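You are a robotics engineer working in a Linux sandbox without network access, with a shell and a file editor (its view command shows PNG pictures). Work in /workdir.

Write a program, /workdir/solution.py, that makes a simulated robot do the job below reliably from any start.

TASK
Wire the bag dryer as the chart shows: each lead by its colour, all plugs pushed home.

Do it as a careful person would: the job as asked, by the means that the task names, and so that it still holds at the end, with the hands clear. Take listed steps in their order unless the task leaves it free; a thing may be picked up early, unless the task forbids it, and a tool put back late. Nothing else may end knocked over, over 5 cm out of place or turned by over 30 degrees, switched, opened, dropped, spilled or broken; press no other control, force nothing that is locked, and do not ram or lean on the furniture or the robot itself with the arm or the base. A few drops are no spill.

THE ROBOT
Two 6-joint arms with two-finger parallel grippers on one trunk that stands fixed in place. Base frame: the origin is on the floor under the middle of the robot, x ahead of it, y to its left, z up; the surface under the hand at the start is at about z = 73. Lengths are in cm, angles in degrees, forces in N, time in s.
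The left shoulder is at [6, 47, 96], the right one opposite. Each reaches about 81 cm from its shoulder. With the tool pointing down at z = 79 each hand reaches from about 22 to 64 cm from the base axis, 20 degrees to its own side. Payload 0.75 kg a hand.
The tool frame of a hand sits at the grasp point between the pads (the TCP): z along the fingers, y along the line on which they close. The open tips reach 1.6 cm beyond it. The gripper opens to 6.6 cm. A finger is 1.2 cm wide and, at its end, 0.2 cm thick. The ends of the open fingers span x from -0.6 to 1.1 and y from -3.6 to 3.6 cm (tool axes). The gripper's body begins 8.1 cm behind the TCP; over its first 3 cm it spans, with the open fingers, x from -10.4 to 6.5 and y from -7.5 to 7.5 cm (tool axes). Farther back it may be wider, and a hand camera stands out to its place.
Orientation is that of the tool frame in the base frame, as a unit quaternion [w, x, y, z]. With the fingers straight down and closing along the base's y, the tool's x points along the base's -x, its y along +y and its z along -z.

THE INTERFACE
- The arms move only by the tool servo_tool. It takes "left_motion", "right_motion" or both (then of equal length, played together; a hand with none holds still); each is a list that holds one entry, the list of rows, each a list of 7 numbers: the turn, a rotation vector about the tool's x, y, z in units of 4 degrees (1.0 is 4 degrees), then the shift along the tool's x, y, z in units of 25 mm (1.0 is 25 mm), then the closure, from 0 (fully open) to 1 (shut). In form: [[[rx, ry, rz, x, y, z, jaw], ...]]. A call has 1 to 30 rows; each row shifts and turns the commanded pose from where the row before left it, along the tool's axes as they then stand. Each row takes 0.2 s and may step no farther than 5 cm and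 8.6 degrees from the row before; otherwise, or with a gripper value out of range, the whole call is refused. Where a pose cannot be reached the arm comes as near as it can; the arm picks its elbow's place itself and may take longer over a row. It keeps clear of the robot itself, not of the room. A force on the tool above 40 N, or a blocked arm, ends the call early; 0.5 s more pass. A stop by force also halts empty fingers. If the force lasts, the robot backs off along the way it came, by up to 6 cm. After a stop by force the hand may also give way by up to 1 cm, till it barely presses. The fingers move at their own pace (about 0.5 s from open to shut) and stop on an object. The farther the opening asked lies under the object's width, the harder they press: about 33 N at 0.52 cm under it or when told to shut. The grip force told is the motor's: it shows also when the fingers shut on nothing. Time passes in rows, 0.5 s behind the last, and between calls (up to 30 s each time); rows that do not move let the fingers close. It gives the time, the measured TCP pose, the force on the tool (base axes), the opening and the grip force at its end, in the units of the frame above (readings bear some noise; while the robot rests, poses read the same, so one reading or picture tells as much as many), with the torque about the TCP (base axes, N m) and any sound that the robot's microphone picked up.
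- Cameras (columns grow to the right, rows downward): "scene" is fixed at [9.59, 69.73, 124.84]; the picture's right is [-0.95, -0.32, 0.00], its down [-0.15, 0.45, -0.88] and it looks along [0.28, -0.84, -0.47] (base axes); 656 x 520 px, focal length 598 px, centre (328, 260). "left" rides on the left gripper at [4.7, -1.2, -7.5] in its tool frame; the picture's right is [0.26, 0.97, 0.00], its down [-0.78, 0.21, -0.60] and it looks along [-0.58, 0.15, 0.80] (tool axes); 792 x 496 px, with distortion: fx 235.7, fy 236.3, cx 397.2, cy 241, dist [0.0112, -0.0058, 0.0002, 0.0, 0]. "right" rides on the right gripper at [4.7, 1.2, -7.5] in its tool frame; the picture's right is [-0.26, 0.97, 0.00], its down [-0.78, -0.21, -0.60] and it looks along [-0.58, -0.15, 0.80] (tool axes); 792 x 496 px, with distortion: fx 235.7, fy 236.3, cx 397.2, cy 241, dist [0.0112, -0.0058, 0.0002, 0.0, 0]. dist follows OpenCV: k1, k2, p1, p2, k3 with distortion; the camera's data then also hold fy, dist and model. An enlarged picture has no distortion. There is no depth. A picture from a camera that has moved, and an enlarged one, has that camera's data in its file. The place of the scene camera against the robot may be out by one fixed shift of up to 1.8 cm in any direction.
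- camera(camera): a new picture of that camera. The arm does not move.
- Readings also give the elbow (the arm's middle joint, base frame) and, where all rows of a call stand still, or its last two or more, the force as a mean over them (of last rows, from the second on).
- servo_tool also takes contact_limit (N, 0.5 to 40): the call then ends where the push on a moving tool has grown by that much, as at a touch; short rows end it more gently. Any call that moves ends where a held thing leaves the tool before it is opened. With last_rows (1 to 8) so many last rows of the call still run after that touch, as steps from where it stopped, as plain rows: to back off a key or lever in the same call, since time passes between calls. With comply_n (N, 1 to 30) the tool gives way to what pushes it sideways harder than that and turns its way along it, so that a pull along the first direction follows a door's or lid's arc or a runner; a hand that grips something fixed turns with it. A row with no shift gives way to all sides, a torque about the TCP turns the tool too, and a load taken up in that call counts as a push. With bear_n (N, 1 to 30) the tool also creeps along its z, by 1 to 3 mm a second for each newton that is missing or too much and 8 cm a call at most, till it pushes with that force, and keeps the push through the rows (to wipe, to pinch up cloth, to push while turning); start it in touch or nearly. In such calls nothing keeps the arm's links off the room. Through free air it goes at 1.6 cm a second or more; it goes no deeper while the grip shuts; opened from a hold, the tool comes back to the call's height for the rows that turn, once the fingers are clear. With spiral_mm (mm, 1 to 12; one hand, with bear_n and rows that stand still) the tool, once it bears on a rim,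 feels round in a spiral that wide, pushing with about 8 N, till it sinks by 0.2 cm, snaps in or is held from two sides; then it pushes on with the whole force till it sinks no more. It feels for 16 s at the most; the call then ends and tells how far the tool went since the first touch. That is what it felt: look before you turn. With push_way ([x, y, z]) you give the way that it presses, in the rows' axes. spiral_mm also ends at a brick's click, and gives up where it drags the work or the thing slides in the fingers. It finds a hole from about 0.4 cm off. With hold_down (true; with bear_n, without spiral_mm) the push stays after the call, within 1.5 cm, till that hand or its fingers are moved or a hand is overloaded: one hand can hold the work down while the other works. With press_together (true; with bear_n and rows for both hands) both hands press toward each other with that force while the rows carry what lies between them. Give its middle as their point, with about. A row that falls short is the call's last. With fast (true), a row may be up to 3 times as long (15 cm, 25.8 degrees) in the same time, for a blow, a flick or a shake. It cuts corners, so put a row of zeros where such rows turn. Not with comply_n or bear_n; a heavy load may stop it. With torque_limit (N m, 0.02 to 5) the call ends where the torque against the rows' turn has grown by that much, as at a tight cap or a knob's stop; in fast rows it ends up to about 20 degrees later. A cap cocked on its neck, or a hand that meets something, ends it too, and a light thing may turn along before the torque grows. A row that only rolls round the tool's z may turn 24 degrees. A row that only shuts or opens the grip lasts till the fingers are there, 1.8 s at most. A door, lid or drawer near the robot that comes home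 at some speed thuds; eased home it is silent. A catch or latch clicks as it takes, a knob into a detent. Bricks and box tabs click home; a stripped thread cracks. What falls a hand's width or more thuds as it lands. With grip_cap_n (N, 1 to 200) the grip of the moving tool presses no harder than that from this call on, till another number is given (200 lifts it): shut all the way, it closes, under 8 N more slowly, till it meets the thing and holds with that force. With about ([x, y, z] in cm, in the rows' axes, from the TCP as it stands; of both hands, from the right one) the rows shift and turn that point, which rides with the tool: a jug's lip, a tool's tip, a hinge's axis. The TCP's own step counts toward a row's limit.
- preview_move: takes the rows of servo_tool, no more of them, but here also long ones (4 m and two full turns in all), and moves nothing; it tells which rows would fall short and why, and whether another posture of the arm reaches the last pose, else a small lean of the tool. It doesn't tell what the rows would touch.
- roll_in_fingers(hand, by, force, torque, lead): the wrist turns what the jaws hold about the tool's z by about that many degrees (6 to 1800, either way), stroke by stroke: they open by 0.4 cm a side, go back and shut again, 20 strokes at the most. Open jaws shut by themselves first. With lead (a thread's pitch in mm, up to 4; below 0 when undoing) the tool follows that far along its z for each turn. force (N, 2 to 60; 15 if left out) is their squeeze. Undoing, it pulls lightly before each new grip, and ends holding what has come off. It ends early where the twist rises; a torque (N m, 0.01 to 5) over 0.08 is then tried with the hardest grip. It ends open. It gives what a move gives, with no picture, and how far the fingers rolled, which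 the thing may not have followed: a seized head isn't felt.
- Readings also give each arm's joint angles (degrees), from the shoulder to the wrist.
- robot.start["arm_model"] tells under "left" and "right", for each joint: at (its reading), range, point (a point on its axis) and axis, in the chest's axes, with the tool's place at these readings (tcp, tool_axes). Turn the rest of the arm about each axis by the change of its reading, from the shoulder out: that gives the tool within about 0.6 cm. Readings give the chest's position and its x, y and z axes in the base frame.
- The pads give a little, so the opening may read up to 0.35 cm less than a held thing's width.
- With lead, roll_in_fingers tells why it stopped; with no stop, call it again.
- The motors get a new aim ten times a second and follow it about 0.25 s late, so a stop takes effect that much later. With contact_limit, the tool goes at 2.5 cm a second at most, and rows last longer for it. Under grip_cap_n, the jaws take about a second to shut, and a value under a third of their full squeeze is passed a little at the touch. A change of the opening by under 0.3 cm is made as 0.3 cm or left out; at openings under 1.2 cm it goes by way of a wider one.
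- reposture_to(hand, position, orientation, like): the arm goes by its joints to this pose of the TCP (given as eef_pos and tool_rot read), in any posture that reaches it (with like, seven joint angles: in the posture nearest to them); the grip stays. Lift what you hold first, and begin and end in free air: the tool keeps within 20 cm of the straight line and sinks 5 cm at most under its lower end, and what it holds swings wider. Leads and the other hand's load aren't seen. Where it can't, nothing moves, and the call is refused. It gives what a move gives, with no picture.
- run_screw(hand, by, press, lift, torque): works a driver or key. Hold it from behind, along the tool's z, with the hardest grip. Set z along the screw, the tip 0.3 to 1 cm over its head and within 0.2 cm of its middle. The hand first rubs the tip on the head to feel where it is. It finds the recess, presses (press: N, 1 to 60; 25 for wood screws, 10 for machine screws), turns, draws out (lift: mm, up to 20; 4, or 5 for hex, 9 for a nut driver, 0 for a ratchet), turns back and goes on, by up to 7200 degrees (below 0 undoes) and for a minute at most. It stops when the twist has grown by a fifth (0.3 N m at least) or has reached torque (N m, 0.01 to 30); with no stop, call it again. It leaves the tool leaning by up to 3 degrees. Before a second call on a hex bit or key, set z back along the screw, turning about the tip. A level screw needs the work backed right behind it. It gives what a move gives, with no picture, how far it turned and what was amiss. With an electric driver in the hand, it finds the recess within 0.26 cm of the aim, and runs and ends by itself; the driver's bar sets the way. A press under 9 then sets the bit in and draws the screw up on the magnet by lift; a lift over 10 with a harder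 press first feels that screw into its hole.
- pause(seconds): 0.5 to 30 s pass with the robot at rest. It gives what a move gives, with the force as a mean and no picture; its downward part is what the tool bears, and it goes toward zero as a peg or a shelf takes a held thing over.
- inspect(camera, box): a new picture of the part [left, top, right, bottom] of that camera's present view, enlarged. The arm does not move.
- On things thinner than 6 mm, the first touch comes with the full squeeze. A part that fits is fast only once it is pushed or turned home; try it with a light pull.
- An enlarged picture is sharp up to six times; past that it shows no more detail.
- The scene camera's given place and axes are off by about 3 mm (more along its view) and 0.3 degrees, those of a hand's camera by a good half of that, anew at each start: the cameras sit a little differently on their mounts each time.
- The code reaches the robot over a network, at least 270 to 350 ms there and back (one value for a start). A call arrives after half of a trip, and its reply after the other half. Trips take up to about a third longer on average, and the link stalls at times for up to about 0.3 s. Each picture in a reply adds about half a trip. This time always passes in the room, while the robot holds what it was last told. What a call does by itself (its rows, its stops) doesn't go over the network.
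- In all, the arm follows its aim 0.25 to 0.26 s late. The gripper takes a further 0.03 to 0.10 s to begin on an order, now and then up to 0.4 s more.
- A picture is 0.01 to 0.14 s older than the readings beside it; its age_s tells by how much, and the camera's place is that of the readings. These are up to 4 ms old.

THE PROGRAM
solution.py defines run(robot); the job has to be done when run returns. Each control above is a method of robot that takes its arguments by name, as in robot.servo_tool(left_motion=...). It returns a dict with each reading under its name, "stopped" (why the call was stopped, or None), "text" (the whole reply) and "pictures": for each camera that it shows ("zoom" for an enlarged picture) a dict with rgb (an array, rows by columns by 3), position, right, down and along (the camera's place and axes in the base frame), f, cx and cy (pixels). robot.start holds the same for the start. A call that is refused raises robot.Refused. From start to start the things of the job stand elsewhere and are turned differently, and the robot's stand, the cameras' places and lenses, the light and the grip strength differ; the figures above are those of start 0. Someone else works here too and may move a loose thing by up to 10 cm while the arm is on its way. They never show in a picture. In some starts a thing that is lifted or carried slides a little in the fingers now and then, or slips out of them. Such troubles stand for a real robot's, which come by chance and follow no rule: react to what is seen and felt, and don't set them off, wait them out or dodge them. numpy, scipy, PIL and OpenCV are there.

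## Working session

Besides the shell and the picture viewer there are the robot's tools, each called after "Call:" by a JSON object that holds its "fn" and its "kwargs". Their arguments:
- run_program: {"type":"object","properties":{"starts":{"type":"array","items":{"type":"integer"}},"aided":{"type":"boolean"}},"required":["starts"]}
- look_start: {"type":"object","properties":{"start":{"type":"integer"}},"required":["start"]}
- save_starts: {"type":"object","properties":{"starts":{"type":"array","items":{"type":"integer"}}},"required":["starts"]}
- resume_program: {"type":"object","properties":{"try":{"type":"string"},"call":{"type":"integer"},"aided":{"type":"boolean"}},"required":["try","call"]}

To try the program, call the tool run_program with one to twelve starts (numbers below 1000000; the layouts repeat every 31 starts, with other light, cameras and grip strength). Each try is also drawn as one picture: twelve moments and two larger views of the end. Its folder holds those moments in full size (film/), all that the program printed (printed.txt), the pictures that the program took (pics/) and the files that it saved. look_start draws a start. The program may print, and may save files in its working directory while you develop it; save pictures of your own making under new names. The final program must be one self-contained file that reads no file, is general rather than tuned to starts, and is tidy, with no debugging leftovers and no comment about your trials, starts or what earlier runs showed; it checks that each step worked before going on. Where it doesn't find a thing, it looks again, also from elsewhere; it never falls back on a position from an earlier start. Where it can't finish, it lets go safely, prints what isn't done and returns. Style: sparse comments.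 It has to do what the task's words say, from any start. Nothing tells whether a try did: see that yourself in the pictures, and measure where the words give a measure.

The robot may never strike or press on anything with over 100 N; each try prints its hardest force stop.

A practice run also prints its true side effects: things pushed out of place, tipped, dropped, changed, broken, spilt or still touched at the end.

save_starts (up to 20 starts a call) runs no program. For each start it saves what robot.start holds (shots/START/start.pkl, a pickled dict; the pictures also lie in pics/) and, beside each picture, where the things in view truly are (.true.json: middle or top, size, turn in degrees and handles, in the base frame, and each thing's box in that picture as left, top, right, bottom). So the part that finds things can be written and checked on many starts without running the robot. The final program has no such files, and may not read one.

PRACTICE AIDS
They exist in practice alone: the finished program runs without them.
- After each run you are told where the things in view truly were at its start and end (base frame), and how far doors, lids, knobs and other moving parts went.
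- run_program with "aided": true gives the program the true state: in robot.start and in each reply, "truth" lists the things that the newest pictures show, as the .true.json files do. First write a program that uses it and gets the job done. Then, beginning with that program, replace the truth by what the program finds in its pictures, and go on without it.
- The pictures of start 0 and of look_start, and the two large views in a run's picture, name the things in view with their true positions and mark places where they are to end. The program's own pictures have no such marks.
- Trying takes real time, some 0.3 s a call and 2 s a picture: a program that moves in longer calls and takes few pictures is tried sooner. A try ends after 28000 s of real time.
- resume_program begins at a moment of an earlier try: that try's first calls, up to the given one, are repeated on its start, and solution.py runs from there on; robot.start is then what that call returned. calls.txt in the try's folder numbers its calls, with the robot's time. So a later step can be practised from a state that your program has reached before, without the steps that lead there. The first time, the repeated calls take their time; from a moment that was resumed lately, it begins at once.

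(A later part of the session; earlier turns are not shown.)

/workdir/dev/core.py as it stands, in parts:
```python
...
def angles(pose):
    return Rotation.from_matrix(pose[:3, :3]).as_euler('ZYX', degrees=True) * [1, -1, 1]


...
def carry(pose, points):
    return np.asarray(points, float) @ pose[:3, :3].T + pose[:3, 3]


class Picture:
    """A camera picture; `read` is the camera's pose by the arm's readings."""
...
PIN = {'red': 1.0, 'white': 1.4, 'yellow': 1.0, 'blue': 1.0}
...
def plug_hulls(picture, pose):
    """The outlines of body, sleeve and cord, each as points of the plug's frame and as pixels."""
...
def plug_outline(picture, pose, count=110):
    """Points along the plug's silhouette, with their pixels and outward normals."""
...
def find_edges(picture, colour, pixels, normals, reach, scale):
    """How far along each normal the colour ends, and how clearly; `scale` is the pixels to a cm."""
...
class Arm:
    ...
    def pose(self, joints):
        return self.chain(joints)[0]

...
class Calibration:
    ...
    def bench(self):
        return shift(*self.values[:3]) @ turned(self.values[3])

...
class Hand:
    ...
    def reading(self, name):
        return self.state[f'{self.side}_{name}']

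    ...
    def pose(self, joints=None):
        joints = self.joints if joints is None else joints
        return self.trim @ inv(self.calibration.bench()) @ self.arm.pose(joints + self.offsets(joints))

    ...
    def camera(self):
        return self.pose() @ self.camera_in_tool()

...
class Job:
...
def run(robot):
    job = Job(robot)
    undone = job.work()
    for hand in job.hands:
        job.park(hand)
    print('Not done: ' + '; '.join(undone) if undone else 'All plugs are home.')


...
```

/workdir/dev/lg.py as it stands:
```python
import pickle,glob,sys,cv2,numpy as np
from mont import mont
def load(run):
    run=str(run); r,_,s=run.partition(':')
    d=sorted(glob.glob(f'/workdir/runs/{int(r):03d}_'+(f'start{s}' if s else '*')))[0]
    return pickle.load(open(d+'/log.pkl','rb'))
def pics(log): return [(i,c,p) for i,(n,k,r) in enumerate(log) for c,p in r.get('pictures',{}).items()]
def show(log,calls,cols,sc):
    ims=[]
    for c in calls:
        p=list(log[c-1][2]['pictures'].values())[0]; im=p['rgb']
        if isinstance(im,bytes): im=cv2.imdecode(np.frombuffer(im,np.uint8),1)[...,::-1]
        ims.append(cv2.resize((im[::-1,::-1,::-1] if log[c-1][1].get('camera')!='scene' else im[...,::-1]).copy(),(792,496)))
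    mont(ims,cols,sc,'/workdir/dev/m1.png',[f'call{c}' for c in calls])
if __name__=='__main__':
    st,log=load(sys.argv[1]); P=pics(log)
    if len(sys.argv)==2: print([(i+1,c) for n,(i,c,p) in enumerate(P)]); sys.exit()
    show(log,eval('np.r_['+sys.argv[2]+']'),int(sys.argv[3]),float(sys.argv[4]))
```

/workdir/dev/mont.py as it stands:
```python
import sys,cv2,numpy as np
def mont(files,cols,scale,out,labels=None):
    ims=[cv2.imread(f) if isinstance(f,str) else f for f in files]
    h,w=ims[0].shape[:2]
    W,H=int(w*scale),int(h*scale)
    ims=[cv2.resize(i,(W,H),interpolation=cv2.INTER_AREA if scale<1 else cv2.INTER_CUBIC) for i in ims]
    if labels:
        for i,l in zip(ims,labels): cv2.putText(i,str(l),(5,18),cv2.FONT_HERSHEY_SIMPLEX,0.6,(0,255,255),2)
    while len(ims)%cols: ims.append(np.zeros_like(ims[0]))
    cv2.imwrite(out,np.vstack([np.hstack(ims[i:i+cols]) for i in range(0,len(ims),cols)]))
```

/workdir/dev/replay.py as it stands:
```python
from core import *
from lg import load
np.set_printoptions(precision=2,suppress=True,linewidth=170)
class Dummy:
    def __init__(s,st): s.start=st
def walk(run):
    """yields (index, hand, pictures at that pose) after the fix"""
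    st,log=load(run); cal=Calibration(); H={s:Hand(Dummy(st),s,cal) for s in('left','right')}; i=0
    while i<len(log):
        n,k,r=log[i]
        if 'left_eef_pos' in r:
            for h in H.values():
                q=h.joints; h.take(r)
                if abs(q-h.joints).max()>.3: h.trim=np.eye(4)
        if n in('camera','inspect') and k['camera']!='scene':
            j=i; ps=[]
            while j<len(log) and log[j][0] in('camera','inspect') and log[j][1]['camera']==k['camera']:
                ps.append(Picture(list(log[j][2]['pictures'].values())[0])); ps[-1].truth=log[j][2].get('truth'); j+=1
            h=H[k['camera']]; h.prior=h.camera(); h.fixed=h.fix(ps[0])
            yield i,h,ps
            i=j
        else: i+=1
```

View /workdir/dev/m1.png

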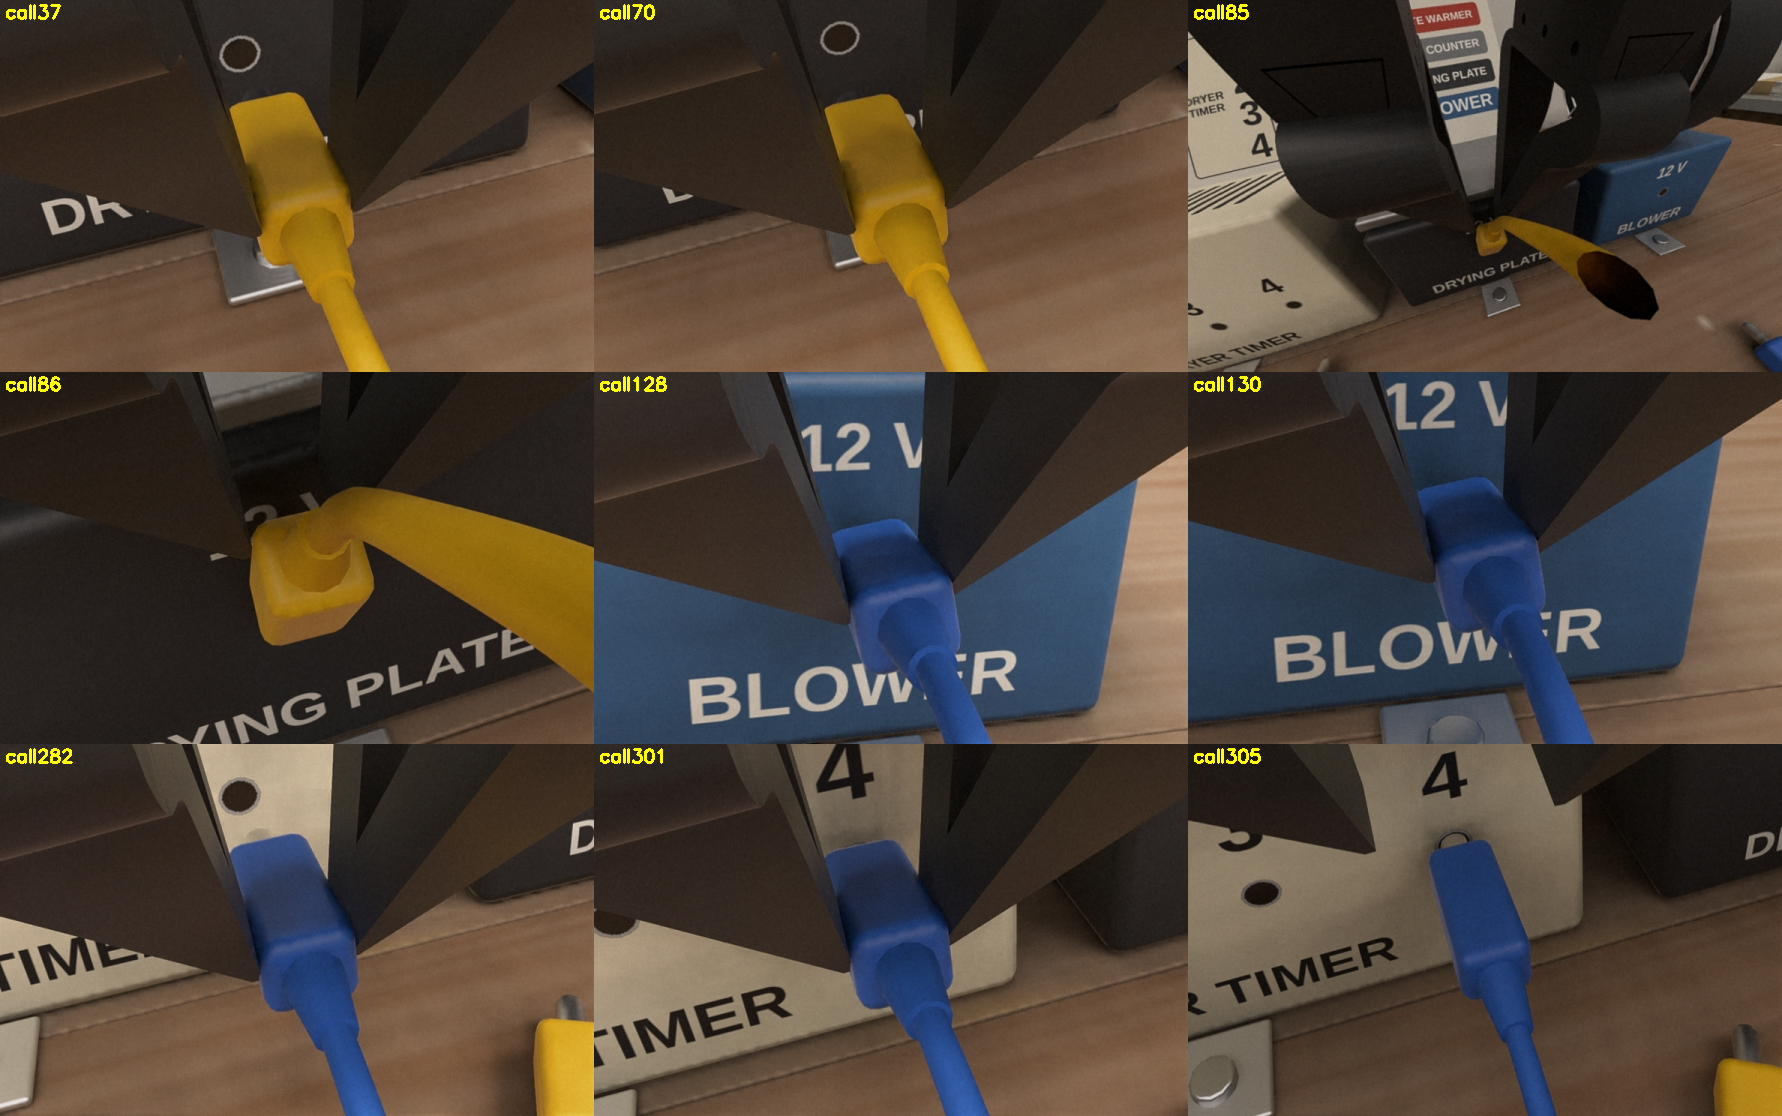

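```bash
cd /workdir/dev; cat > tr.py <<'E'
from lg import *
def plugrow(r,colour,near):
    ps=[t for t in r.get('truth') or [] if t['name']==colour+' plug']
    if not ps: return None
    return min(ps,key=lambda t:np.linalg.norm(np.array(t['centre'])-near))
def trace(log,side,colour,a,b):
    for c in range(a,b+1):
        n,k,r=log[c-1]
        if side+'_eef_pos' not in r: continue
        t=plugrow(r,colour,np.array(r[side+'_eef_pos']))
        print(c,n[:5],r[side+'_eef_pos'],r[side+'_force'],r[side+'_wrist_torque'],r[side+'_grip_width'],r[side+'_grasp_force'],'|',t and (t['centre'],t['yaw'],t['tilt'],t['foot_top_z']))
if __name__=='__main__':
    st,log=load(sys.argv[1])
    for a in sys.argv[2:]:
        s,c,x,y=a.split(','); print(a); trace(log,s,c,int(x),int(y))
E
python3 tr.py 17:6 right,yellow,33,84 right,blue,278,322 right,yellow,234,254
```

```text
right,yellow,33,84
33 servo [41.09, -35.3, 75.28] [-1.2, 0.0, 0.0] [0.01, 0.03, -0.05] 2.89 0.1 | ([42.2, -34.8, 73.6], -103.0, 90, [73.0, 74.2])
34 servo [41.15, -35.23, 75.32] [1.8, 0.9, 0.4] [-0.05, 0.01, -0.08] 1.19 27.4 | ([42.3, -34.5, 73.6], -102.0, 90, [73.0, 74.2])
35 servo [48.23, -28.32, 78.7] [-2.5, -0.1, -0.7] [0.02, -0.05, 0.05] 1.19 26.8 | ([49.3, -27.5, 77.0], -91.0, 90, [76.4, 77.6])
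38 servo [48.45, -28.22, 79.4] [-1.4, -1.2, -0.6] [-0.01, -0.05, -0.03] 1.19 27.0 | ([49.3, -27.6, 77.5], -90.0, 84, [76.7, 78.4])
39 servo [48.84, -28.15, 79.42] [-3.2, -1.4, 1.4] [0.03, -0.02, 0.01] 1.19 26.9 | ([49.7, -27.5, 77.5], -90.0, 83, [76.6, 78.4])
40 servo [49.05, -28.11, 79.52] [-0.5, 0.1, -0.1] [0.02, -0.02, 0.02] 1.19 26.9 | ([49.9, -27.4, 77.6], -90.0, 83, [76.7, 78.5])
41 servo [49.36, -28.07, 79.53] [-2.7, -1.5, -0.6] [0.01, -0.07, 0.03] 1.19 27.1 | ([50.2, -27.4, 77.6], -90.0, 83, [76.7, 78.5])
42 servo [49.75, -28.41, 79.62] [-1.9, -1.6, -0.2] [0.03, -0.05, -0.02] 1.19 27.0 | ([50.6, -27.7, 77.7], -90.0, 83, [76.8, 78.6])
43 servo [49.63, -28.07, 79.4] [-2.1, -1.6, 0.9] [0.04, -0.07, -0.02] 1.19 26.9 | ([50.5, -27.4, 77.5], -90.0, 83, [76.6, 78.4])
44 servo [48.02, -28.18, 79.53] [-2.5, 0.1, -0.1] [0.03, 0.03, -0.02] 1.19 26.8 | ([48.8, -27.5, 77.6], -90.0, 83, [76.7, 78.5])
47 servo [48.5, -28.07, 79.54] [-1.8, -1.9, 0.1] [0.02, -0.08, 0.03] 1.19 27.2 | ([49.3, -27.4, 77.6], -90.0, 83, [76.7, 78.6])
48 servo [48.84, -28.09, 79.56] [-2.7, -0.7, 0.5] [0.02, -0.03, 0.04] 1.19 27.3 | ([49.6, -27.4, 77.6], -90.0, 82, [76.7, 78.6])
49 servo [49.41, -28.15, 79.51] [-1.8, 0.2, 0.3] [-0.05, 0.05, -0.01] 1.19 27.0 | ([50.2, -27.5, 77.6], -90.0, 82, [76.7, 78.5])
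50 servo [49.78, -28.24, 79.74] [-2.3, -0.8, 0.4] [-0.07, 0.06, 0.03] 1.19 27.0 | ([50.6, -27.6, 77.8], -90.0, 83, [76.9, 78.7])
51 servo [49.83, -27.9, 79.6] [-2.4, -1.4, 0.1] [0.08, -0.07, -0.01] 1.19 27.0 | ([50.6, -27.2, 77.7], -90.0, 83, [76.8, 78.6])
52 servo [48.19, -27.98, 79.61] [-1.2, -0.2, -0.1] [-0.05, 0.04, 0.03] 1.19 27.4 | ([49.0, -27.3, 77.7], -90.0, 82, [76.8, 78.6])
55 servo [48.51, -28.05, 79.72] [-2.5, -1.5, 0.6] [-0.01, -0.05, 0.01] 1.19 27.1 | ([49.3, -27.4, 77.8], -90.0, 82, [76.9, 78.7])
56 servo [48.81, -27.95, 79.7] [-1.7, -1.4, 1.1] [0.04, -0.06, 0.03] 1.19 27.0 | ([49.6, -27.3, 77.8], -90.0, 82, [76.8, 78.7])
57 servo [49.46, -28.03, 79.67] [-1.7, -2.6, -0.1] [0.02, -0.05, -0.01] 1.19 27.1 | ([50.3, -27.4, 77.7], -90.0, 82, [76.8, 78.7])
58 servo [49.74, -28.3, 79.76] [-1.8, -0.6, 0.7] [0.05, -0.01, 0.01] 1.19 27.4 | ([50.5, -27.6, 77.9], -90.0, 82, [76.9, 78.8])
59 servo [49.81, -27.92, 79.69] [-2.1, -1.2, 1.1] [0.02, 0.02, -0.02] 1.19 27.2 | ([50.6, -27.2, 77.8], -90.0, 82, [76.8, 78.7])
60 servo [48.04, -27.94, 79.67] [-1.7, -0.8, 0.4] [0.03, -0.03, -0.01] 1.19 26.9 | ([48.8, -27.2, 77.7], -90.0, 82, [76.8, 78.7])
63 servo [48.49, -28.12, 79.4] [-2.7, -0.2, 1.5] [-0.01, 0.05, -0.02] 1.19 26.8 | ([49.3, -27.4, 77.5], -90.0, 83, [76.6, 78.4])
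64 servo [48.81, -28.16, 79.43] [-2.0, -0.6, 0.5] [-0.03, 0.05, 0.01] 1.19 27.6 | ([49.6, -27.5, 77.5], -90.0, 83, [76.6, 78.5])
65 servo [49.5, -28.0, 79.49] [-2.3, -0.7, 0.6] [0.03, -0.05, 0.0] 1.19 26.7 | ([50.3, -27.3, 77.6], -90.0, 83, [76.7, 78.5])
66 servo [49.81, -28.42, 79.56] [-1.2, -1.3, -0.4] [0.02, 0.03, -0.01] 1.19 27.1 | ([50.6, -27.7, 77.7], -90.0, 83, [76.8, 78.6])
67 servo [49.88, -28.27, 79.53] [-2.5, -2.5, 2.2] [0.06, -0.07, -0.06] 1.19 26.2 | ([50.7, -27.6, 77.6], -89.0, 81, [76.6, 78.6])
68 servo [47.94, -28.12, 79.41] [-1.4, -1.9, 0.1] [0.02, -0.04, 0.01] 1.19 27.3 | ([48.7, -27.4, 77.5], -89.0, 81, [76.5, 78.5])
71 servo [48.26, -28.07, 79.54] [-0.3, -0.2, -1.0] [-0.02, 0.03, -0.04] 1.19 26.8 | ([49.1, -27.3, 77.6], -89.0, 82, [76.7, 78.6])
72 servo [48.78, -28.0, 79.68] [-1.6, -0.3, 1.5] [0.05, -0.03, 0.0] 1.19 26.9 | ([49.6, -27.3, 77.8], -89.0, 83, [76.8, 78.7])
73 servo [49.02, -28.07, 79.67] [-2.5, -1.3, 0.1] [0.02, -0.12, 0.04] 1.19 26.4 | ([49.9, -27.3, 77.8], -90.0, 82, [76.8, 78.7])
74 servo [49.11, -28.06, 79.64] [-2.3, -0.3, 0.3] [0.0, -0.07, 0.02] 1.19 26.8 | ([50.0, -27.3, 77.7], -90.0, 82, [76.8, 78.7])
75 servo [49.22, -28.0, 79.58] [-3.0, -1.1, 0.8] [0.05, -0.03, 0.04] 1.19 26.7 | ([50.1, -27.3, 77.7], -90.0, 82, [76.7, 78.6])
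76 servo [49.6, -28.26, 79.62] [-0.4, -0.9, 0.5] [0.0, 0.08, 0.0] 1.19 27.2 | ([50.5, -27.5, 77.7], -90.0, 83, [76.8, 78.7])
77 servo [49.81, -28.42, 79.68] [-12.5, -1.0, 0.3] [0.05, 0.15, 0.04] 1.19 26.8 | ([50.6, -27.7, 77.8], -90.0, 82, [76.9, 78.7])
78 servo [49.82, -28.41, 79.68] [-17.4, -1.0, 1.1] [0.0, 0.29, -0.04] 1.19 26.9 | ([50.6, -27.7, 77.8], -90.0, 82, [76.9, 78.7])
79 servo [49.83, -28.39, 79.68] [-20.4, -1.8, 3.0] [0.08, 0.26, -0.02] 1.19 26.8 | ([50.6, -27.7, 77.8], -90.0, 82, [76.9, 78.8])
80 servo [49.84, -28.37, 79.69] [-22.3, -1.2, 3.9] [0.01, 0.43, -0.04] 1.19 26.6 | ([50.6, -27.6, 77.8], -90.0, 82, [76.9, 78.8])
81 servo [49.85, -28.37, 79.7] [-24.9, -1.6, 2.7] [0.03, 0.33, 0.05] 1.19 27.2 | ([50.6, -27.6, 77.8], -90.0, 82, [76.9, 78.8])
82 servo [50.59, -28.36, 80.12] [-18.1, -0.7, 3.0] [0.03, 0.3, 0.02] 1.19 26.7 | ([51.0, -27.6, 78.0], -90.0, 69, [76.5, 79.4])
83 servo [52.21, -28.48, 81.22] [-17.5, 1.8, 7.1] [0.14, 0.1, 0.13] 1.19 26.8 | ([51.7, -27.6, 79.1], -90.0, 33, [76.7, 81.4])
84 servo [52.16, -28.43, 81.22] [-0.3, -0.2, -1.4] [0.01, -0.04, 0.01] 1.19 27.0 | ([51.7, -27.6, 79.0], -90.0, 33, [76.7, 81.4])
right,blue,278,322
278 servo [45.39, -12.91, 75.11] [-2.1, -1.6, 1.4] [0.0, 0.05, -0.02] 2.89 0.0 | ([46.2, -12.1, 73.6], -87.0, 90, [73.0, 74.2])
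279 servo [45.38, -12.8, 75.12] [-1.5, -0.9, 0.4] [-0.07, 0.0, -0.04] 1.19 26.9 | ([46.2, -11.9, 73.6], -87.0, 90, [73.0, 74.2])
280 servo [48.37, -16.85, 78.54] [-1.1, -2.2, 0.5] [0.03, -0.05, 0.06] 1.19 26.6 | ([49.2, -16.1, 77.0], -90.0, 90, [76.4, 77.6])
283 servo [48.63, -16.55, 78.96] [-2.3, -1.5, 1.0] [0.02, -0.04, 0.01] 1.19 27.1 | ([49.4, -15.9, 77.4], -90.0, 86, [76.6, 78.1])
284 servo [49.05, -16.54, 79.09] [-2.4, -2.5, 0.3] [0.02, -0.09, 0.01] 1.19 27.2 | ([49.8, -15.9, 77.5], -90.0, 86, [76.7, 78.3])
285 servo [49.27, -16.65, 79.09] [0.7, 0.9, 0.8] [-0.06, 0.07, -0.02] 1.19 27.0 | ([50.0, -16.0, 77.5], -90.0, 86, [76.7, 78.3])
286 servo [49.57, -16.53, 79.02] [-2.9, -1.4, 0.1] [0.03, -0.04, 0.04] 1.19 26.8 | ([50.3, -15.9, 77.5], -90.0, 86, [76.7, 78.2])
287 servo [49.91, -16.82, 79.1] [-3.0, -0.3, -1.1] [0.05, 0.04, -0.01] 1.19 26.9 | ([50.7, -16.2, 77.5], -90.0, 86, [76.8, 78.3])
288 servo [50.16, -16.72, 79.1] [-6.1, -2.1, 0.1] [0.03, 0.04, 0.07] 1.19 26.9 | ([50.9, -16.0, 77.5], -89.0, 83, [76.6, 78.4])
289 servo [50.2, -16.71, 79.09] [-11.1, 0.0, 0.7] [-0.02, 0.23, -0.03] 1.19 26.7 | ([50.9, -16.0, 77.5], -90.0, 83, [76.6, 78.4])
290 servo [50.21, -16.72, 79.09] [-13.7, 1.6, -0.9] [0.07, 0.26, 0.05] 1.19 26.5 | ([50.9, -16.0, 77.5], -90.0, 83, [76.6, 78.4])
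291 servo [50.24, -16.73, 79.09] [-15.3, 1.5, -1.8] [0.06, 0.35, 0.04] 1.19 27.2 | ([51.0, -16.0, 77.5], -90.0, 83, [76.6, 78.4])
292 servo [50.26, -16.73, 79.09] [-18.5, 0.5, -2.5] [0.11, 0.26, 0.15] 1.19 26.9 | ([51.0, -16.0, 77.5], -90.0, 83, [76.6, 78.4])
293 servo [50.32, -16.69, 79.1] [-19.4, 0.1, -1.4] [0.0, 0.35, 0.09] 1.19 27.1 | ([51.0, -16.0, 77.5], -90.0, 83, [76.6, 78.4])
294 servo [50.35, -16.69, 79.1] [-22.4, 1.4, -1.3] [0.06, 0.43, 0.05] 1.19 27.0 | ([51.0, -16.0, 77.5], -90.0, 83, [76.6, 78.4])
295 servo [50.35, -16.72, 79.09] [-25.3, 1.0, -1.1] [0.14, 0.34, 0.07] 1.19 27.5 | ([51.0, -16.0, 77.5], -89.0, 82, [76.6, 78.4])
296 servo [50.4, -16.72, 79.14] [-26.1, 0.3, -1.0] [0.09, 0.47, 0.02] 1.19 27.1 | ([51.0, -16.0, 77.5], -89.0, 81, [76.6, 78.5])
297 servo [50.45, -16.69, 79.16] [-28.8, -1.0, 1.7] [-0.01, 0.42, 0.01] 1.19 27.2 | ([51.1, -16.0, 77.5], -90.0, 81, [76.6, 78.5])
298 servo [50.52, -16.68, 79.19] [-31.9, -3.1, 2.6] [0.01, 0.49, -0.07] 1.19 27.2 | ([51.1, -16.0, 77.6], -90.0, 80, [76.6, 78.6])
299 servo [50.46, -16.66, 79.22] [-2.5, -0.9, -0.4] [0.01, 0.01, -0.02] 1.19 26.9 | ([51.1, -16.0, 77.6], -90.0, 80, [76.6, 78.6])
302 servo [50.34, -16.55, 79.19] [-0.4, 0.8, -0.1] [-0.09, 0.04, -0.04] 2.48 0.1 | ([51.0, -16.0, 77.2], -90.0, 89, [76.6, 77.9])
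303 servo [49.41, -16.31, 83.02] [2.4, 2.0, -1.7] [0.02, -0.02, 0.01] 2.48 0.0 | ([51.0, -16.0, 77.2], -90.0, 89, [76.6, 77.9])
306 servo [45.69, -16.14, 85.2] [3.1, 2.3, -0.8] [-0.03, 0.04, 0.01] 2.48 0.1 | ([51.0, -16.0, 77.2], -90.0, 89, [76.6, 77.9])
307 servo [48.85, -17.04, 81.53] [-1.9, -2.1, -0.4] [-0.05, 0.02, 0.01] 2.18 0.0 | ([51.0, -16.0, 77.2], -90.0, 89, [76.6, 77.9])
310 servo [50.12, -17.03, 80.04] [-2.0, -1.4, 1.4] [-0.07, 0.03, -0.04] 2.18 0.1 | ([51.0, -16.0, 77.2], -90.0, 89, [76.6, 77.9])
311 servo [50.11, -16.75, 80.0] [-1.9, -1.9, 0.3] [0.01, -0.09, 0.02] 2.18 0.0 | ([51.0, -16.0, 77.2], -90.0, 89, [76.6, 77.9])
312 servo [50.34, -16.88, 78.67] [-1.3, -0.8, 0.7] [-0.04, 0.03, -0.08] 2.18 0.1 | ([51.0, -16.0, 77.2], -90.0, 89, [76.6, 77.9])
313 servo [50.34, -16.84, 78.65] [-2.0, -0.9, 2.7] [0.01, -0.01, -0.04] 1.19 26.8 | ([51.0, -16.1, 77.2], -89.0, 89, [76.6, 77.9])
314 servo [50.43, -16.82, 78.65] [-10.2, 0.3, 1.6] [-0.08, 0.18, -0.04] 1.19 26.6 | ([51.1, -16.0, 77.2], -90.0, 90, [76.6, 77.9])
315 servo [50.47, -16.83, 78.66] [-13.4, -1.9, 0.0] [0.07, 0.15, 0.1] 1.19 26.2 | ([51.2, -16.0, 77.2], -89.0, 89, [76.6, 77.9])
316 servo [50.57, -16.84, 78.63] [-12.9, 1.5, -2.2] [0.01, 0.28, 0.11] 1.19 26.9 | ([51.3, -16.0, 77.2], -89.0, 89, [76.6, 77.9])
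317 servo [50.76, -16.85, 78.65] [-12.8, 4.7, -7.0] [0.11, 0.42, 0.13] 1.19 27.6 | ([51.4, -16.1, 77.2], -89.0, 89, [76.6, 77.9])
318 servo [50.88, -16.81, 78.63] [-17.2, 1.5, -0.4] [-0.01, 0.23, 0.02] 1.19 27.1 | ([51.6, -16.0, 77.2], -89.0, 89, [76.6, 77.9])
319 servo [50.85, -16.78, 78.65] [-2.7, -2.4, 2.7] [0.02, -0.14, -0.06] 1.19 27.1 | ([51.6, -16.0, 77.2], -90.0, 89, [76.6, 77.9])
320 servo [50.85, -16.78, 78.65] [1.1, 0.3, -0.8] [-0.01, 0.02, -0.03] 2.48 0.0 | ([51.6, -16.0, 77.2], -90.0, 89, [76.6, 77.9])
321 servo [49.76, -16.54, 82.34] [1.9, 3.4, -0.9] [0.02, -0.04, 0.03] 2.48 0.0 | ([51.6, -16.0, 77.2], -90.0, 89, [76.6, 77.9])
right,yellow,234,254
234 servo [39.58, -35.1, 75.11] [-0.1, 0.1, -0.2] [0.04, 0.04, 0.0] 2.89 0.1 | ([40.9, -34.1, 73.6], -107.0, 90, [73.0, 74.2])
235 servo [39.63, -35.06, 75.14] [-0.2, 0.2, 0.4] [0.0, 0.0, -0.02] 1.19 27.4 | ([40.9, -34.1, 73.6], -108.0, 90, [73.0, 74.2])
236 servo [48.07, -28.88, 78.63] [-1.5, -2.6, 1.4] [-0.05, -0.02, -0.03] 1.19 26.7 | ([49.2, -27.7, 77.1], -91.0, 92, [76.5, 77.8])
239 servo [48.61, -28.77, 78.71] [-2.0, 0.2, 0.1] [-0.04, 0.01, -0.01] 1.19 27.1 | ([49.7, -27.6, 77.2], -90.0, 90, [76.6, 77.8])
240 servo [48.98, -28.75, 78.63] [-1.9, -1.5, 1.1] [-0.08, 0.01, -0.01] 1.19 27.1 | ([50.0, -27.6, 77.1], -90.0, 90, [76.4, 77.7])
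241 servo [49.2, -28.53, 78.8] [-1.4, 0.7, 0.4] [-0.01, 0.01, 0.01] 1.19 27.3 | ([50.2, -27.4, 77.2], -90.0, 89, [76.6, 77.8])
242 servo [49.34, -28.62, 78.8] [-2.0, -1.1, 0.6] [0.07, 0.0, 0.01] 1.19 27.0 | ([50.4, -27.5, 77.2], -90.0, 89, [76.6, 77.8])
243 servo [49.53, -28.61, 78.76] [-1.9, -0.6, 0.3] [0.05, -0.01, 0.07] 1.19 26.9 | ([50.6, -27.5, 77.2], -90.0, 89, [76.5, 77.8])
244 servo [49.71, -28.61, 78.73] [-4.5, -0.9, -0.5] [-0.04, 0.08, -0.06] 1.19 27.1 | ([50.7, -27.5, 77.2], -90.0, 90, [76.6, 77.8])
245 servo [49.83, -28.62, 78.77] [-6.8, 0.9, 0.0] [-0.06, 0.09, -0.02] 1.19 26.9 | ([50.8, -27.5, 77.2], -90.0, 90, [76.6, 77.8])
246 servo [49.96, -28.6, 78.7] [-12.8, -1.1, 1.1] [0.07, 0.11, 0.04] 1.19 26.2 | ([51.0, -27.5, 77.2], -90.0, 90, [76.6, 77.8])
247 servo [50.07, -28.58, 78.76] [-16.0, -3.8, 4.4] [0.05, 0.09, -0.01] 1.19 26.9 | ([51.1, -27.5, 77.2], -90.0, 90, [76.6, 77.8])
248 servo [50.14, -28.57, 78.74] [-19.5, -2.2, 4.4] [-0.04, 0.18, -0.02] 1.19 27.2 | ([51.2, -27.5, 77.2], -90.0, 90, [76.6, 77.8])
249 servo [50.32, -28.62, 78.72] [-17.7, -0.8, 1.3] [-0.07, 0.33, -0.07] 1.19 27.1 | ([51.3, -27.5, 77.2], -90.0, 91, [76.6, 77.8])
250 servo [50.47, -28.6, 78.73] [-18.6, -0.5, -0.2] [0.1, 0.3, 0.04] 1.19 27.5 | ([51.5, -27.5, 77.2], -90.0, 91, [76.6, 77.8])
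251 servo [50.55, -28.62, 78.72] [-24.2, -1.6, 2.9] [0.11, 0.34, 0.08] 1.19 27.1 | ([51.6, -27.5, 77.2], -90.0, 90, [76.6, 77.8])
252 servo [50.53, -28.62, 78.76] [-4.9, -1.4, 2.9] [-0.1, 0.01, -0.08] 1.19 26.6 | ([51.6, -27.5, 77.2], -90.0, 90, [76.6, 77.8])
253 servo [50.47, -28.58, 78.73] [-0.2, -0.3, 0.2] [-0.08, 0.02, 0.0] 2.48 0.1 | ([51.6, -27.5, 77.2], -90.0, 90, [76.6, 77.8])
254 servo [49.32, -28.31, 82.51] [2.6, 0.5, -1.8] [0.08, 0.0, 0.03] 2.48 0.1 | ([51.6, -27.5, 77.2], -90.0, 90, [76.6, 77.8])
```

```bash
cd /workdir/dev; cp core.py core17.py; cat > off17.py <<'E'
import sys,pickle,inspect,numpy as np,cv2
import core17 as C
from lg import load
class End(Exception): pass
class Fake:
    class Refused(Exception): pass
    def __init__(s,st,log): s.start=st; s.log=log; s.i=0
    def __getattr__(s,name):
        def call(**kw):
            if s.i>=min(len(s.log),720): raise End
            n,k,r=s.log[s.i]; s.i+=1
            assert n==name,(n,name,s.i)
            return r
        return call
st,log=load(sys.argv[1]); F=Fake(st,log); out=[]
orig=C.Job.measure
def measure(self,hand,colour,plug,slack,reach):
    cam0=hand.camera(); tool0=hand.pose(); who=inspect.stack()[1].function
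    res=orig(self,hand,colour,plug,slack,reach)
    def shot(r):
        p=dict(list(r['pictures'].values())[0]); p['rgb']=cv2.imencode('.png',p['rgb'])[1].tobytes(); return p
    out.append(dict(call=F.i,who=who,side=hand.side,colour=colour,prior=plug,cam0=cam0,tool0=tool0,cam=hand.camera(),tool=hand.pose(),
        fit=res[0],share=res[1],wide=shot(log[F.i-2][2]),zoom=shot(log[F.i-1][2]),truth=log[F.i-1][2].get('truth'),bench=self.calibration.bench(),width=hand.reading('grip_width')))
    return res
C.Job.measure=measure
try: C.run(F)
except End: pass
print(len(out),F.i); pickle.dump(out,open(f'meas_{sys.argv[1].replace(":","_")}.pkl','wb'))
E
for s in 6 5; do python3 off17.py 17:$s > o$s.txt 2>&1 & done; wait; for s in 14 20; do python3 off17.py 17:$s > o$s.txt 2>&1; done; tail -n 2 o6.txt o5.txt o14.txt o20.txt; nproc
```

```text
==> o6.txt <==
All plugs are home.
72 556

==> o5.txt <==
All plugs are home.
89 536

==> o14.txt <==
blue plug for blower: the plug sits badly in the fingers
153 720

==> o20.txt <==
162 720
2
```

```bash
cd /workdir/dev; cat vis.py; cat > ms.py <<'E'
import pickle,glob,cv2,numpy as np
from core import *
np.set_printoptions(precision=2,suppress=True,linewidth=190)
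def pic(p):
    p=dict(p); p['rgb']=cv2.imdecode(np.frombuffer(p['rgb'],np.uint8),1); return Picture(p)
def data(pattern='meas_*.pkl'):
    for f in sorted(glob.glob(pattern)):
        for m in pickle.load(open(f,'rb')):
            m['run']=f[5:-4]; yield m
def true(m):
    ps=[t for t in m['truth'] or [] if t['name']==m['colour']+' plug']
    if not ps: return None
    c=carry(m['bench']@m['fit'],(-1.5,0,0))
    return min(ps,key=lambda t:norm(np.array(t['centre'])-c))
E
cat > t30.py <<'E'
from ms import *
last=None
for m in data():
    t=true(m)
    if m['who']=='in_fingers':
        prior=m['tool']@inv(m['tool0'])@m['prior']
        mid=(PIN[m['colour']]-3.8)/2
        print(m['run'],m['call'],m['side'],m['colour'],'first' if last!='in_fingers' else '     ','prior',angles(prior),'fit',angles(m['fit']),round(m['share'],2),'true',t['yaw']+90-round(angles(m['bench'])[0],1),t['tilt']-90,'dprior',carry(m['bench']@prior,(mid,0,0))-t['centre'],'dfit',carry(m['bench']@m['fit'],(mid,0,0))-t['centre'])
    last=m['who']
E
python3 t30.py
```

```text
from replay import *
from mont import mont
def draw(p,colour,T,size=480,label=''):
    P,px,N=plug_outline(p,T); sc=p.focal[0]/T[2,3]; off,cl=find_edges(p,colour,px,N,max(2,int(sc*.06)),sc)
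    H=plug_hulls(p,T); allp=np.vstack([H[0][1],H[1][1]]); lo,hi=allp.min(0),allp.max(0); c=(lo+hi)/2; k=size/((hi-lo).max()*1.25)
    A=np.array([[-k,0,size/2+k*c[0]],[0,-k,size/2+k*c[1]]]); im=cv2.warpAffine(p.rgb[...,::-1],A,(size,size),flags=cv2.INTER_CUBIC); f=lambda u:((u@A[:,:2].T+A[:,2])*16).astype(np.int32)
    for u,n,o,c_ in zip(px,N,off,cl):
        cv2.circle(im,tuple(f(u)),18,(0,255,0),-1,cv2.LINE_AA,4)
        if c_>.4: cv2.circle(im,tuple(f(u+n*o)),18,(255,0,255),-1,cv2.LINE_AA,4)
    cv2.circle(im,tuple(f(p.pixels(carry(T,(PIN[colour],0,0))))),40,(255,255,0),1,cv2.LINE_AA,4)
    cv2.putText(im,label,(4,size-8),0,.5,(0,255,255),1,cv2.LINE_AA); return im
17_14 36 right yellow first prior [-0.43  0.29  0.21] fit [ 0.14  4.57 -0.65] 0.64 true -0.2 0 dprior [-0.02  0.25 -0.04] dfit [ 0.24  0.01 -0.33]
17_14 46 right yellow       prior [-0.01 -0.17 -0.19] fit [ 0.05  2.19 -1.11] 0.51 true -0.2 -5 dprior [ 0.31  0.   -0.35] dfit [ 0.49 -0.06 -0.55]
17_14 64 right yellow       prior [-1.2  -0.24  0.59] fit [-1.43 -7.1   1.84] 0.68 true -2.2 -13 dprior [ 0.52 -0.01 -0.5 ] dfit [ 0.33  0.03 -0.46]
17_14 96 right blue first prior [-0.11 -0.21 -0.23] fit [-1.83  6.17 -1.24] 0.5 true -0.2 4 dprior [ 0.13  0.3  -0.11] dfit [ 0.42  0.01 -0.32]
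17_14 113 left yellow first prior [ 0.09 -0.31  0.02] fit [-0.01 -0.33  0.01] 0.73 true -0.2 0 dprior [-0.02 -0.03 -0.05] dfit [ 0.02  0.09 -0.16]
17_14 147 left white first prior [ 0.51 -0.38  0.35] fit [-0.17 -1.22  0.18] 0.42 true -0.1 -2 dprior [-0.03 -0.15 -0.11] dfit [-0.06 -0.06 -0.1 ]
17_14 180 left red first prior [ 1.01  0.02 -0.19] fit [3.15 8.21 1.05] 0.34 true 1.9 0 dprior [ 0.04 -0.16 -0.19] dfit [-0.01 -0.01 -0.07]
17_14 182 left red       prior [ 1.    0.05 -0.2 ] fit [3.05 6.44 1.01] 0.36 true 1.9 0 dprior [-0.34 -0.17 -0.16] dfit [-0.13 -0.02  0.03]
17_14 184 left red       prior [ 1.    0.07 -0.22] fit [2.75 7.85 0.53] 0.32 true 1.9 0 dprior [ 0.48 -0.16 -0.14] dfit [ 0.08 -0.01 -0.07]
17_14 186 left red       prior [ 1.05 12.08 -0.24] fit [1.95 9.53 0.49] 0.28 true 1.9 0 dprior [ 0.09 -0.16 -0.09] dfit [ 0.26  0.03 -0.14]
17_14 188 left red       prior [  0.94 -11.91  -0.25] fit [3.44 1.24 0.85] 0.46 true 1.9 0 dprior [ 0.11 -0.17 -0.12] dfit [ 0.13 -0.   -0.15]
17_14 223 left red first prior [ 0.19 -0.39  0.19] fit [0.1  1.18 0.28] 0.72 true -0.1 -1 dprior [ 0.04 -0.02  0.01] dfit [ 0.21  0.1  -0.17]
17_14 275 left white first prior [0.45 0.64 0.18] fit [-0.23  1.75  0.33] 0.53 true -0.2 0 dprior [-0.04  0.01  0.01] dfit [-0.03  0.07  0.01]
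17_14 305 left blue first prior [0.16 0.06 0.34] fit [-0.32  4.65  0.22] 0.72 true -0.2 4 dprior [-0.01 -0.04 -0.09] dfit [ 0.13  0.06 -0.18]
17_14 336 right blue first prior [-0.45 -0.02 -0.1 ] fit [-0.89  3.51 -0.44] 0.47 true -1.1 0 dprior [ 0.12  0.26 -0.1 ] dfit [ 0.45 -0.05 -0.25]
17_14 346 right blue       prior [-0.25 -0.08  0.11] fit [0.58 4.5  0.23] 0.4 true -0.1 -4 dprior [ 0.41 -0.04 -0.35] dfit [ 0.34 -0.04 -0.21]
17_14 348 right blue       prior [-0.25 -0.08  0.14] fit [0.57 4.87 0.38] 0.38 true -0.1 -4 dprior [ 0.02 -0.02 -0.35] dfit [ 0.34 -0.02 -0.19]
17_14 350 right blue       prior [-0.26 -0.08  0.16] fit [0.45 4.59 1.  ] 0.37 true -0.1 -4 dprior [ 0.82 -0.   -0.35] dfit [ 0.35 -0.   -0.19]
17_14 352 right blue       prior [-0.29 11.94  0.2 ] fit [0.94 6.2  1.14] 0.35 true -0.1 -4 dprior [ 0.43  0.02 -0.33] dfit [ 0.45 -0.   -0.26]
17_14 354 right blue       prior [ -0.19 -12.06   0.21] fit [-0.78 -1.8   0.11] 0.44 true -0.1 -4 dprior [ 0.44  0.04 -0.37] dfit [ 0.34  0.03 -0.28]
17_14 363 right blue       prior [-0.02  0.03 -0.08] fit [ 1.43  4.64 -0.55] 0.38 true 0.9 -3 dprior [ 0.34  0.02 -0.27] dfit [ 0.37  0.02 -0.2 ]
17_14 365 right blue       prior [-0.01  0.03 -0.06] fit [ 1.4   4.6  -0.78] 0.37 true 0.9 -3 dprior [-0.05  0.03 -0.27] dfit [ 0.37  0.03 -0.2 ]
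17_14 367 right blue       prior [-0.02  0.03 -0.04] fit [ 1.64  5.06 -0.3 ] 0.35 true 0.9 -3 dprior [ 0.76  0.05 -0.27] dfit [ 0.45  0.03 -0.24]
17_14 369 right blue       prior [-0.01 12.03 -0.02] fit [ 1.78  5.91 -0.03] 0.37 true 0.9 -3 dprior [ 0.36 -0.04 -0.25] dfit [ 0.49 -0.07 -0.27]
17_14 371 right blue       prior [ -0.02 -11.96  -0.01] fit [ 0.11 -0.73 -0.06] 0.45 true 0.9 -3 dprior [ 0.26 -0.04 -0.29] dfit [ 0.26 -0.05 -0.28]
17_14 381 right blue       prior [ 0.1  -0.07 -0.17] fit [0.07 0.71 1.01] 0.45 true 0.9 -2 dprior [ 0.3   0.01 -0.23] dfit [ 0.4  -0.   -0.28]
17_20 39 right yellow first prior [-0.38 -0.18 -0.43] fit [-0.92  0.71 -0.04] 0.67 true -0.8 -1 dprior [ 0.4  -0.15 -0.19] dfit [ 0.46 -0.18 -0.3 ]
17_20 72 right blue first prior [-0.21 -0.28 -0.66] fit [-0.57 -0.04 -0.53] 0.59 true -0.8 0 dprior [ 0.42 -0.17 -0.19] dfit [ 0.37 -0.17 -0.2 ]
17_20 121 right yellow first prior [-0.19  0.11 -0.38] fit [-0.35 -1.2  -0.37] 0.62 true 0.2 -3 dprior [ 0.48 -0.15 -0.31] dfit [ 0.61 -0.17 -0.38]
17_20 151 right blue first prior [ 0.19 -0.15 -0.29] fit [-0.51  0.14  0.57] 0.67 true -0.8 0 dprior [ 0.42 -0.2  -0.22] dfit [ 0.46 -0.21 -0.24]
17_20 180 left white first prior [ 0.19 -0.06  0.26] fit [-0.19 -1.14  0.2 ] 0.53 true 0.1 -2 dprior [ 0.35 -0.2  -0.14] dfit [ 0.38 -0.14 -0.22]
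17_20 208 left red first prior [ 0.5  -0.13  0.28] fit [2.86 1.81 0.62] 0.42 true 1.1 0 dprior [ 0.47 -0.15 -0.21] dfit [ 0.69 -0.06 -0.39]
17_20 254 left red first prior [ 0.08 -0.06 -0.13] fit [-0.11  0.84 -0.57] 0.68 true 0.1 0 dprior [ 0.44 -0.02 -0.12] dfit [ 0.55 -0.02 -0.27]
17_20 283 left white first prior [ 0.35 -0.06  0.22] fit [0.13 0.72 0.43] 0.65 true 0.1 0 dprior [ 0.4  -0.06 -0.14] dfit [ 0.38 -0.07 -0.17]
17_5 33 right blue first prior [-0.24 -0.31  0.27] fit [-1.3   9.15 -2.13] 0.42 true -0.8 0 dprior [ 0.    0.57 -0.22] dfit [0.05 0.63 0.09]
17_5 49 right yellow first prior [-0.13  0.31 -0.19] fit [ 0.57  5.15 -1.89] 0.71 true -0.8 0 dprior [-0.36  0.66 -0.25] dfit [-0.04  0.69 -0.57]
17_5 57 right yellow       prior [ 0.09 -0.36 -0.22] fit [ 0.3  -0.48 -0.04] 0.63 true -0.8 -6 dprior [-0.07  0.66 -0.62] dfit [ 0.    0.64 -0.71]
17_5 76 right yellow       prior [-0.84 -0.27  0.35] fit [-1.93 -7.42  1.01] 0.74 true -3.8 -12 dprior [ 0.1   0.68 -0.6 ] dfit [-0.08  0.69 -0.6 ]
17_5 110 right blue first prior [-0.29 -0.06  0.47] fit [-0.6   0.53 -0.18] 0.7 true -1.9 -2 dprior [-0.29  0.67 -0.24] dfit [-0.06  0.69 -0.43]
17_5 130 right blue       prior [-0.54 -0.08  0.3 ] fit [-0.33 -4.07  1.01] 0.65 true -1.9 -4 dprior [-0.09  0.76 -0.49] dfit [-0.29  0.81 -0.37]
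17_5 147 left white first prior [-0.05 -0.54  0.26] fit [ 0.01 -0.26  0.07] 0.64 true -0.8 -1 dprior [-0.73  0.63 -0.25] dfit [-0.66  0.73 -0.29]
17_5 174 left red first prior [-0.24 -0.23  0.04] fit [0.43 1.64 1.58] 0.6 true -0.8 -1 dprior [-0.68  0.53 -0.31] dfit [-0.46  0.69 -0.48]
17_5 206 right blue first prior [ 0.12 -0.64  0.29] fit [-1.15  2.43 -0.63] 0.53 true -0.8 0 dprior [-0.02  0.62 -0.26] dfit [ 0.39  0.59 -0.43]
17_5 216 right blue       prior [-0.18 -0.51 -0.35] fit [-1.54 -2.98 -0.91] 0.66 true 1.2 -4 dprior [ 0.39  0.58 -0.42] dfit [ 0.23  0.59 -0.35]
17_5 250 right yellow first prior [-0.41 -0.44 -0.19] fit [-0.37  4.38 -1.45] 0.66 true -1.8 0 dprior [-0.08  0.7  -0.12] dfit [ 0.14  0.65 -0.45]
17_5 269 right yellow       prior [-0.09 -0.18  0.09] fit [ 0.33  1.25 -0.83] 0.67 true -0.8 -5 dprior [ 0.12  0.65 -0.51] dfit [ 0.2   0.63 -0.63]
17_5 316 left red first prior [-0.06  0.02  0.02] fit [ 0.12  0.45 -0.19] 0.7 true -0.8 0 dprior [-0.38  0.57 -0.26] dfit [-0.27  0.67 -0.36]
17_5 347 left white first prior [ 0.02 -0.16  0.19] fit [-0.16 -0.09  0.22] 0.67 true -0.8 0 dprior [-0.39  0.54 -0.25] dfit [-0.38  0.62 -0.28]
17_6 37 right yellow first prior [-0.71 -0.26 -0.05] fit [-1.02  6.52 -2.53] 0.61 true -0.6 0 dprior [-0.09 -0.71  0.15] dfit [ 0.4  -0.78 -0.36]
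17_6 46 right yellow       prior [-0.09 -0.12  0.05] fit [-0.01  0.67 -0.25] 0.56 true 0.4 -7 dprior [ 0.32 -0.72 -0.36] dfit [ 0.34 -0.73 -0.41]
17_6 54 right yellow       prior [-0.23 -0.12  0.27] fit [-0.38  0.07  0.32] 0.59 true 0.4 -8 dprior [ 0.41 -0.7  -0.46] dfit [ 0.41 -0.7  -0.48]
17_6 62 right yellow       prior [ 0.09  0.01 -0.15] fit [-0.01 -0.6  -0.24] 0.57 true 0.4 -8 dprior [ 0.35 -0.77 -0.43] dfit [ 0.34 -0.77 -0.42]
17_6 70 right yellow       prior [ 0.21  0.22 -0.01] fit [ 0.53 -1.46  0.29] 0.58 true 1.4 -9 dprior [ 0.36 -0.72 -0.44] dfit [ 0.42 -0.73 -0.57]
17_6 86 right yellow       prior [-0.18  2.94  1.21] fit [-2.11  5.03  1.56] 0.19 true 0.4 -57 dprior [ 1.9  -0.75 -0.24] dfit [ 1.03 -0.57 -0.37]
17_6 88 right yellow       prior [-0.18  2.93  1.22] fit [-1.37  4.32  1.44] 0.18 true 0.4 -57 dprior [ 1.49 -0.74 -0.25] dfit [ 1.02 -0.56 -0.36]
17_6 90 right yellow       prior [-0.19  2.91  1.23] fit [0.53 2.94 2.65] 0.15 true 0.4 -57 dprior [ 2.29 -0.74 -0.21] dfit [ 0.79 -0.75  0.08]
17_6 92 right yellow       prior [-0.45 14.9   1.27] fit [-1.72 14.73  1.69] 0.16 true 0.4 -57 dprior [ 1.88 -0.73 -0.2 ] dfit [ 1.16 -0.56 -0.48]
17_6 94 right yellow       prior [ 0.07 -9.1   1.25] fit [ -0.04 -10.92   1.3 ] 0.16 true 0.4 -57 dprior [ 1.88 -0.73 -0.24] dfit [ 0.65 -0.74  0.19]
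17_6 109 right blue first prior [ -0.16  -1.13 -10.39] fit [ -1.05   2.56 -11.03] 0.5 true 0.4 0 dprior [-0.09 -0.6  -0.01] dfit [ 0.14 -0.75 -0.24]
17_6 128 right blue       prior [ -0.15   0.71 -10.14] fit [  0.22   6.03 -10.5 ] 0.35 true 1.4 -10 dprior [ 0.56 -0.71 -0.1 ] dfit [ 0.06 -0.59  0.57]
17_6 130 right blue       prior [ -0.16   0.72 -10.12] fit [-0.16 -7.42 -9.91] 0.58 true 1.4 -10 dprior [ 0.16 -0.69 -0.12] dfit [ 0.18 -0.74 -0.2 ]
17_6 162 left white first prior [0.47 0.44 0.2 ] fit [ 0.05  0.69 -0.25] 0.6 true 0.3 0 dprior [ 0.05 -0.41 -0.05] dfit [ 0.08 -0.54 -0.12]
17_6 196 left red first prior [0.18 0.8  0.38] fit [0.44 1.49 1.28] 0.62 true 0.3 0 dprior [ 0.17 -0.42 -0.11] dfit [ 0.36 -0.52 -0.25]
17_6 217 left red       prior [-0.67 -0.14 -0.12] fit [-0.62 -2.37 -0.23] 0.6 true -0.7 -4 dprior [ 0.34 -0.51 -0.17] dfit [ 0.32 -0.51 -0.21]
17_6 238 right yellow first prior [-0.48 -0.17 -0.22] fit [-0.76  3.02 -0.59] 0.77 true -0.7 2 dprior [-0.04 -0.44 -0.09] dfit [-0.02 -0.5  -0.19]
17_6 282 right blue first prior [-0.16 -0.01  0.31] fit [-0.08  3.9  -0.38] 0.65 true 0.3 0 dprior [ 0.08 -0.46 -0.01] dfit [ 0.33 -0.54 -0.29]
17_6 301 right blue       prior [-0.3   0.23  0.02] fit [-0.05 -8.75  1.  ] 0.71 true 0.3 -10 dprior [ 0.39 -0.58 -0.31] dfit [ 0.1  -0.54 -0.25]
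17_6 333 right yellow first prior [ 0.01 -0.23 -0.22] fit [-0.6   2.13 -0.85] 0.71 true -0.7 0 dprior [ 0.02 -0.46  0.01] dfit [ 0.15 -0.52 -0.28]
17_6 378 right red first prior [-0.3  -0.21  0.21] fit [-0.04  4.06 -0.8 ] 0.56 true 0.3 0 dprior [ 0.03 -0.51 -0.05] dfit [ 0.36 -0.6  -0.38]
17_6 388 right red       prior [-0.12 -0.17 -0.28] fit [ 0.31 -0.56  0.25] 0.5 true 1.3 -5 dprior [ 0.37 -0.6  -0.37] dfit [ 0.4  -0.59 -0.39]
17_6 398 right red       prior [ 0.02 -0.3  -0.47] fit [ 0.04 -1.63  0.46] 0.5 true 0.3 -6 dprior [ 0.45 -0.59 -0.44] dfit [ 0.43 -0.58 -0.44]
17_6 408 right red       prior [-0.05 -0.14 -0.46] fit [-0.44  0.67 -0.67] 0.51 true 0.3 -4 dprior [ 0.43 -0.58 -0.44] dfit [ 0.48 -0.61 -0.49]
17_6 427 right red       prior [-0.55 -0.46  0.57] fit [-1.54 -9.24 -0.05] 0.67 true -1.7 -12 dprior [ 0.6  -0.67 -0.35] dfit [ 0.29 -0.64 -0.3 ]
17_6 458 right white first prior [-0.17  0.31  0.07] fit [-0.04  0.62  0.39] 0.56 true 0.3 0 dprior [ 0.05 -0.54  0.02] dfit [ 0.09 -0.54 -0.09]
```

```bash
cd /workdir/dev; cat >> ms.py <<'E'
from mont import mont
def draw(p,colour,T,size=560,label='',T2=None):
    P,px,N=plug_outline(p,T)[:3]; sc=p.focal[0]/T[2,3]; off,cl=find_edges(p,colour,px,N,max(2,int(sc*.06)),sc)
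    H=plug_hulls(p,T); allp=np.vstack([H[0][1],H[1][1]]); lo,hi=allp.min(0),allp.max(0); c=(lo+hi)/2; k=size/((hi-lo).max()*1.25)
    A=np.array([[-k,0,size/2+k*c[0]],[0,-k,size/2+k*c[1]]]); im=cv2.warpAffine(p.rgb[...,::-1],A,(size,size),flags=cv2.INTER_CUBIC); f=lambda u:((u@A[:,:2].T+A[:,2])*16).astype(np.int32)
    im=(255*(im/255.)**.7).astype(np.uint8)
    for u,n,o,c_ in zip(px,N,off,cl):
        cv2.circle(im,tuple(f(u)),18,(0,255,0),-1,cv2.LINE_AA,4)
        if c_>.4: cv2.circle(im,tuple(f(u+n*o)),18,(255,0,255),-1,cv2.LINE_AA,4)
    if T2 is not None:
        for u in plug_outline(p,T2)[1]: cv2.circle(im,tuple(f(u)),18,(255,255,255),-1,cv2.LINE_AA,4)
    cv2.putText(im,label,(4,size-8),0,.5,(0,255,255),1,cv2.LINE_AA); return im
E
cat > t31.py <<'E'
from ms import *
import sys
want=[tuple(a.split(',')) for a in sys.argv[1:]]; ims=[]
for m in data():
    if (m['run'],str(m['call'])) in want:
        prior=inv(m['cam0'])@m['prior']
        ims.append(draw(pic(m['zoom']),m['colour'],inv(m['cam'])@m['fit'],label=f"{m['run']} {m['call']}",T2=prior))
mont(ims,3,1,'/workdir/dev/m1.png')
E
python3 t31.py 17_6,37 17_6,282 17_6,378 17_5,33 17_5,316 17_14,180
```

```text
(no output)
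```

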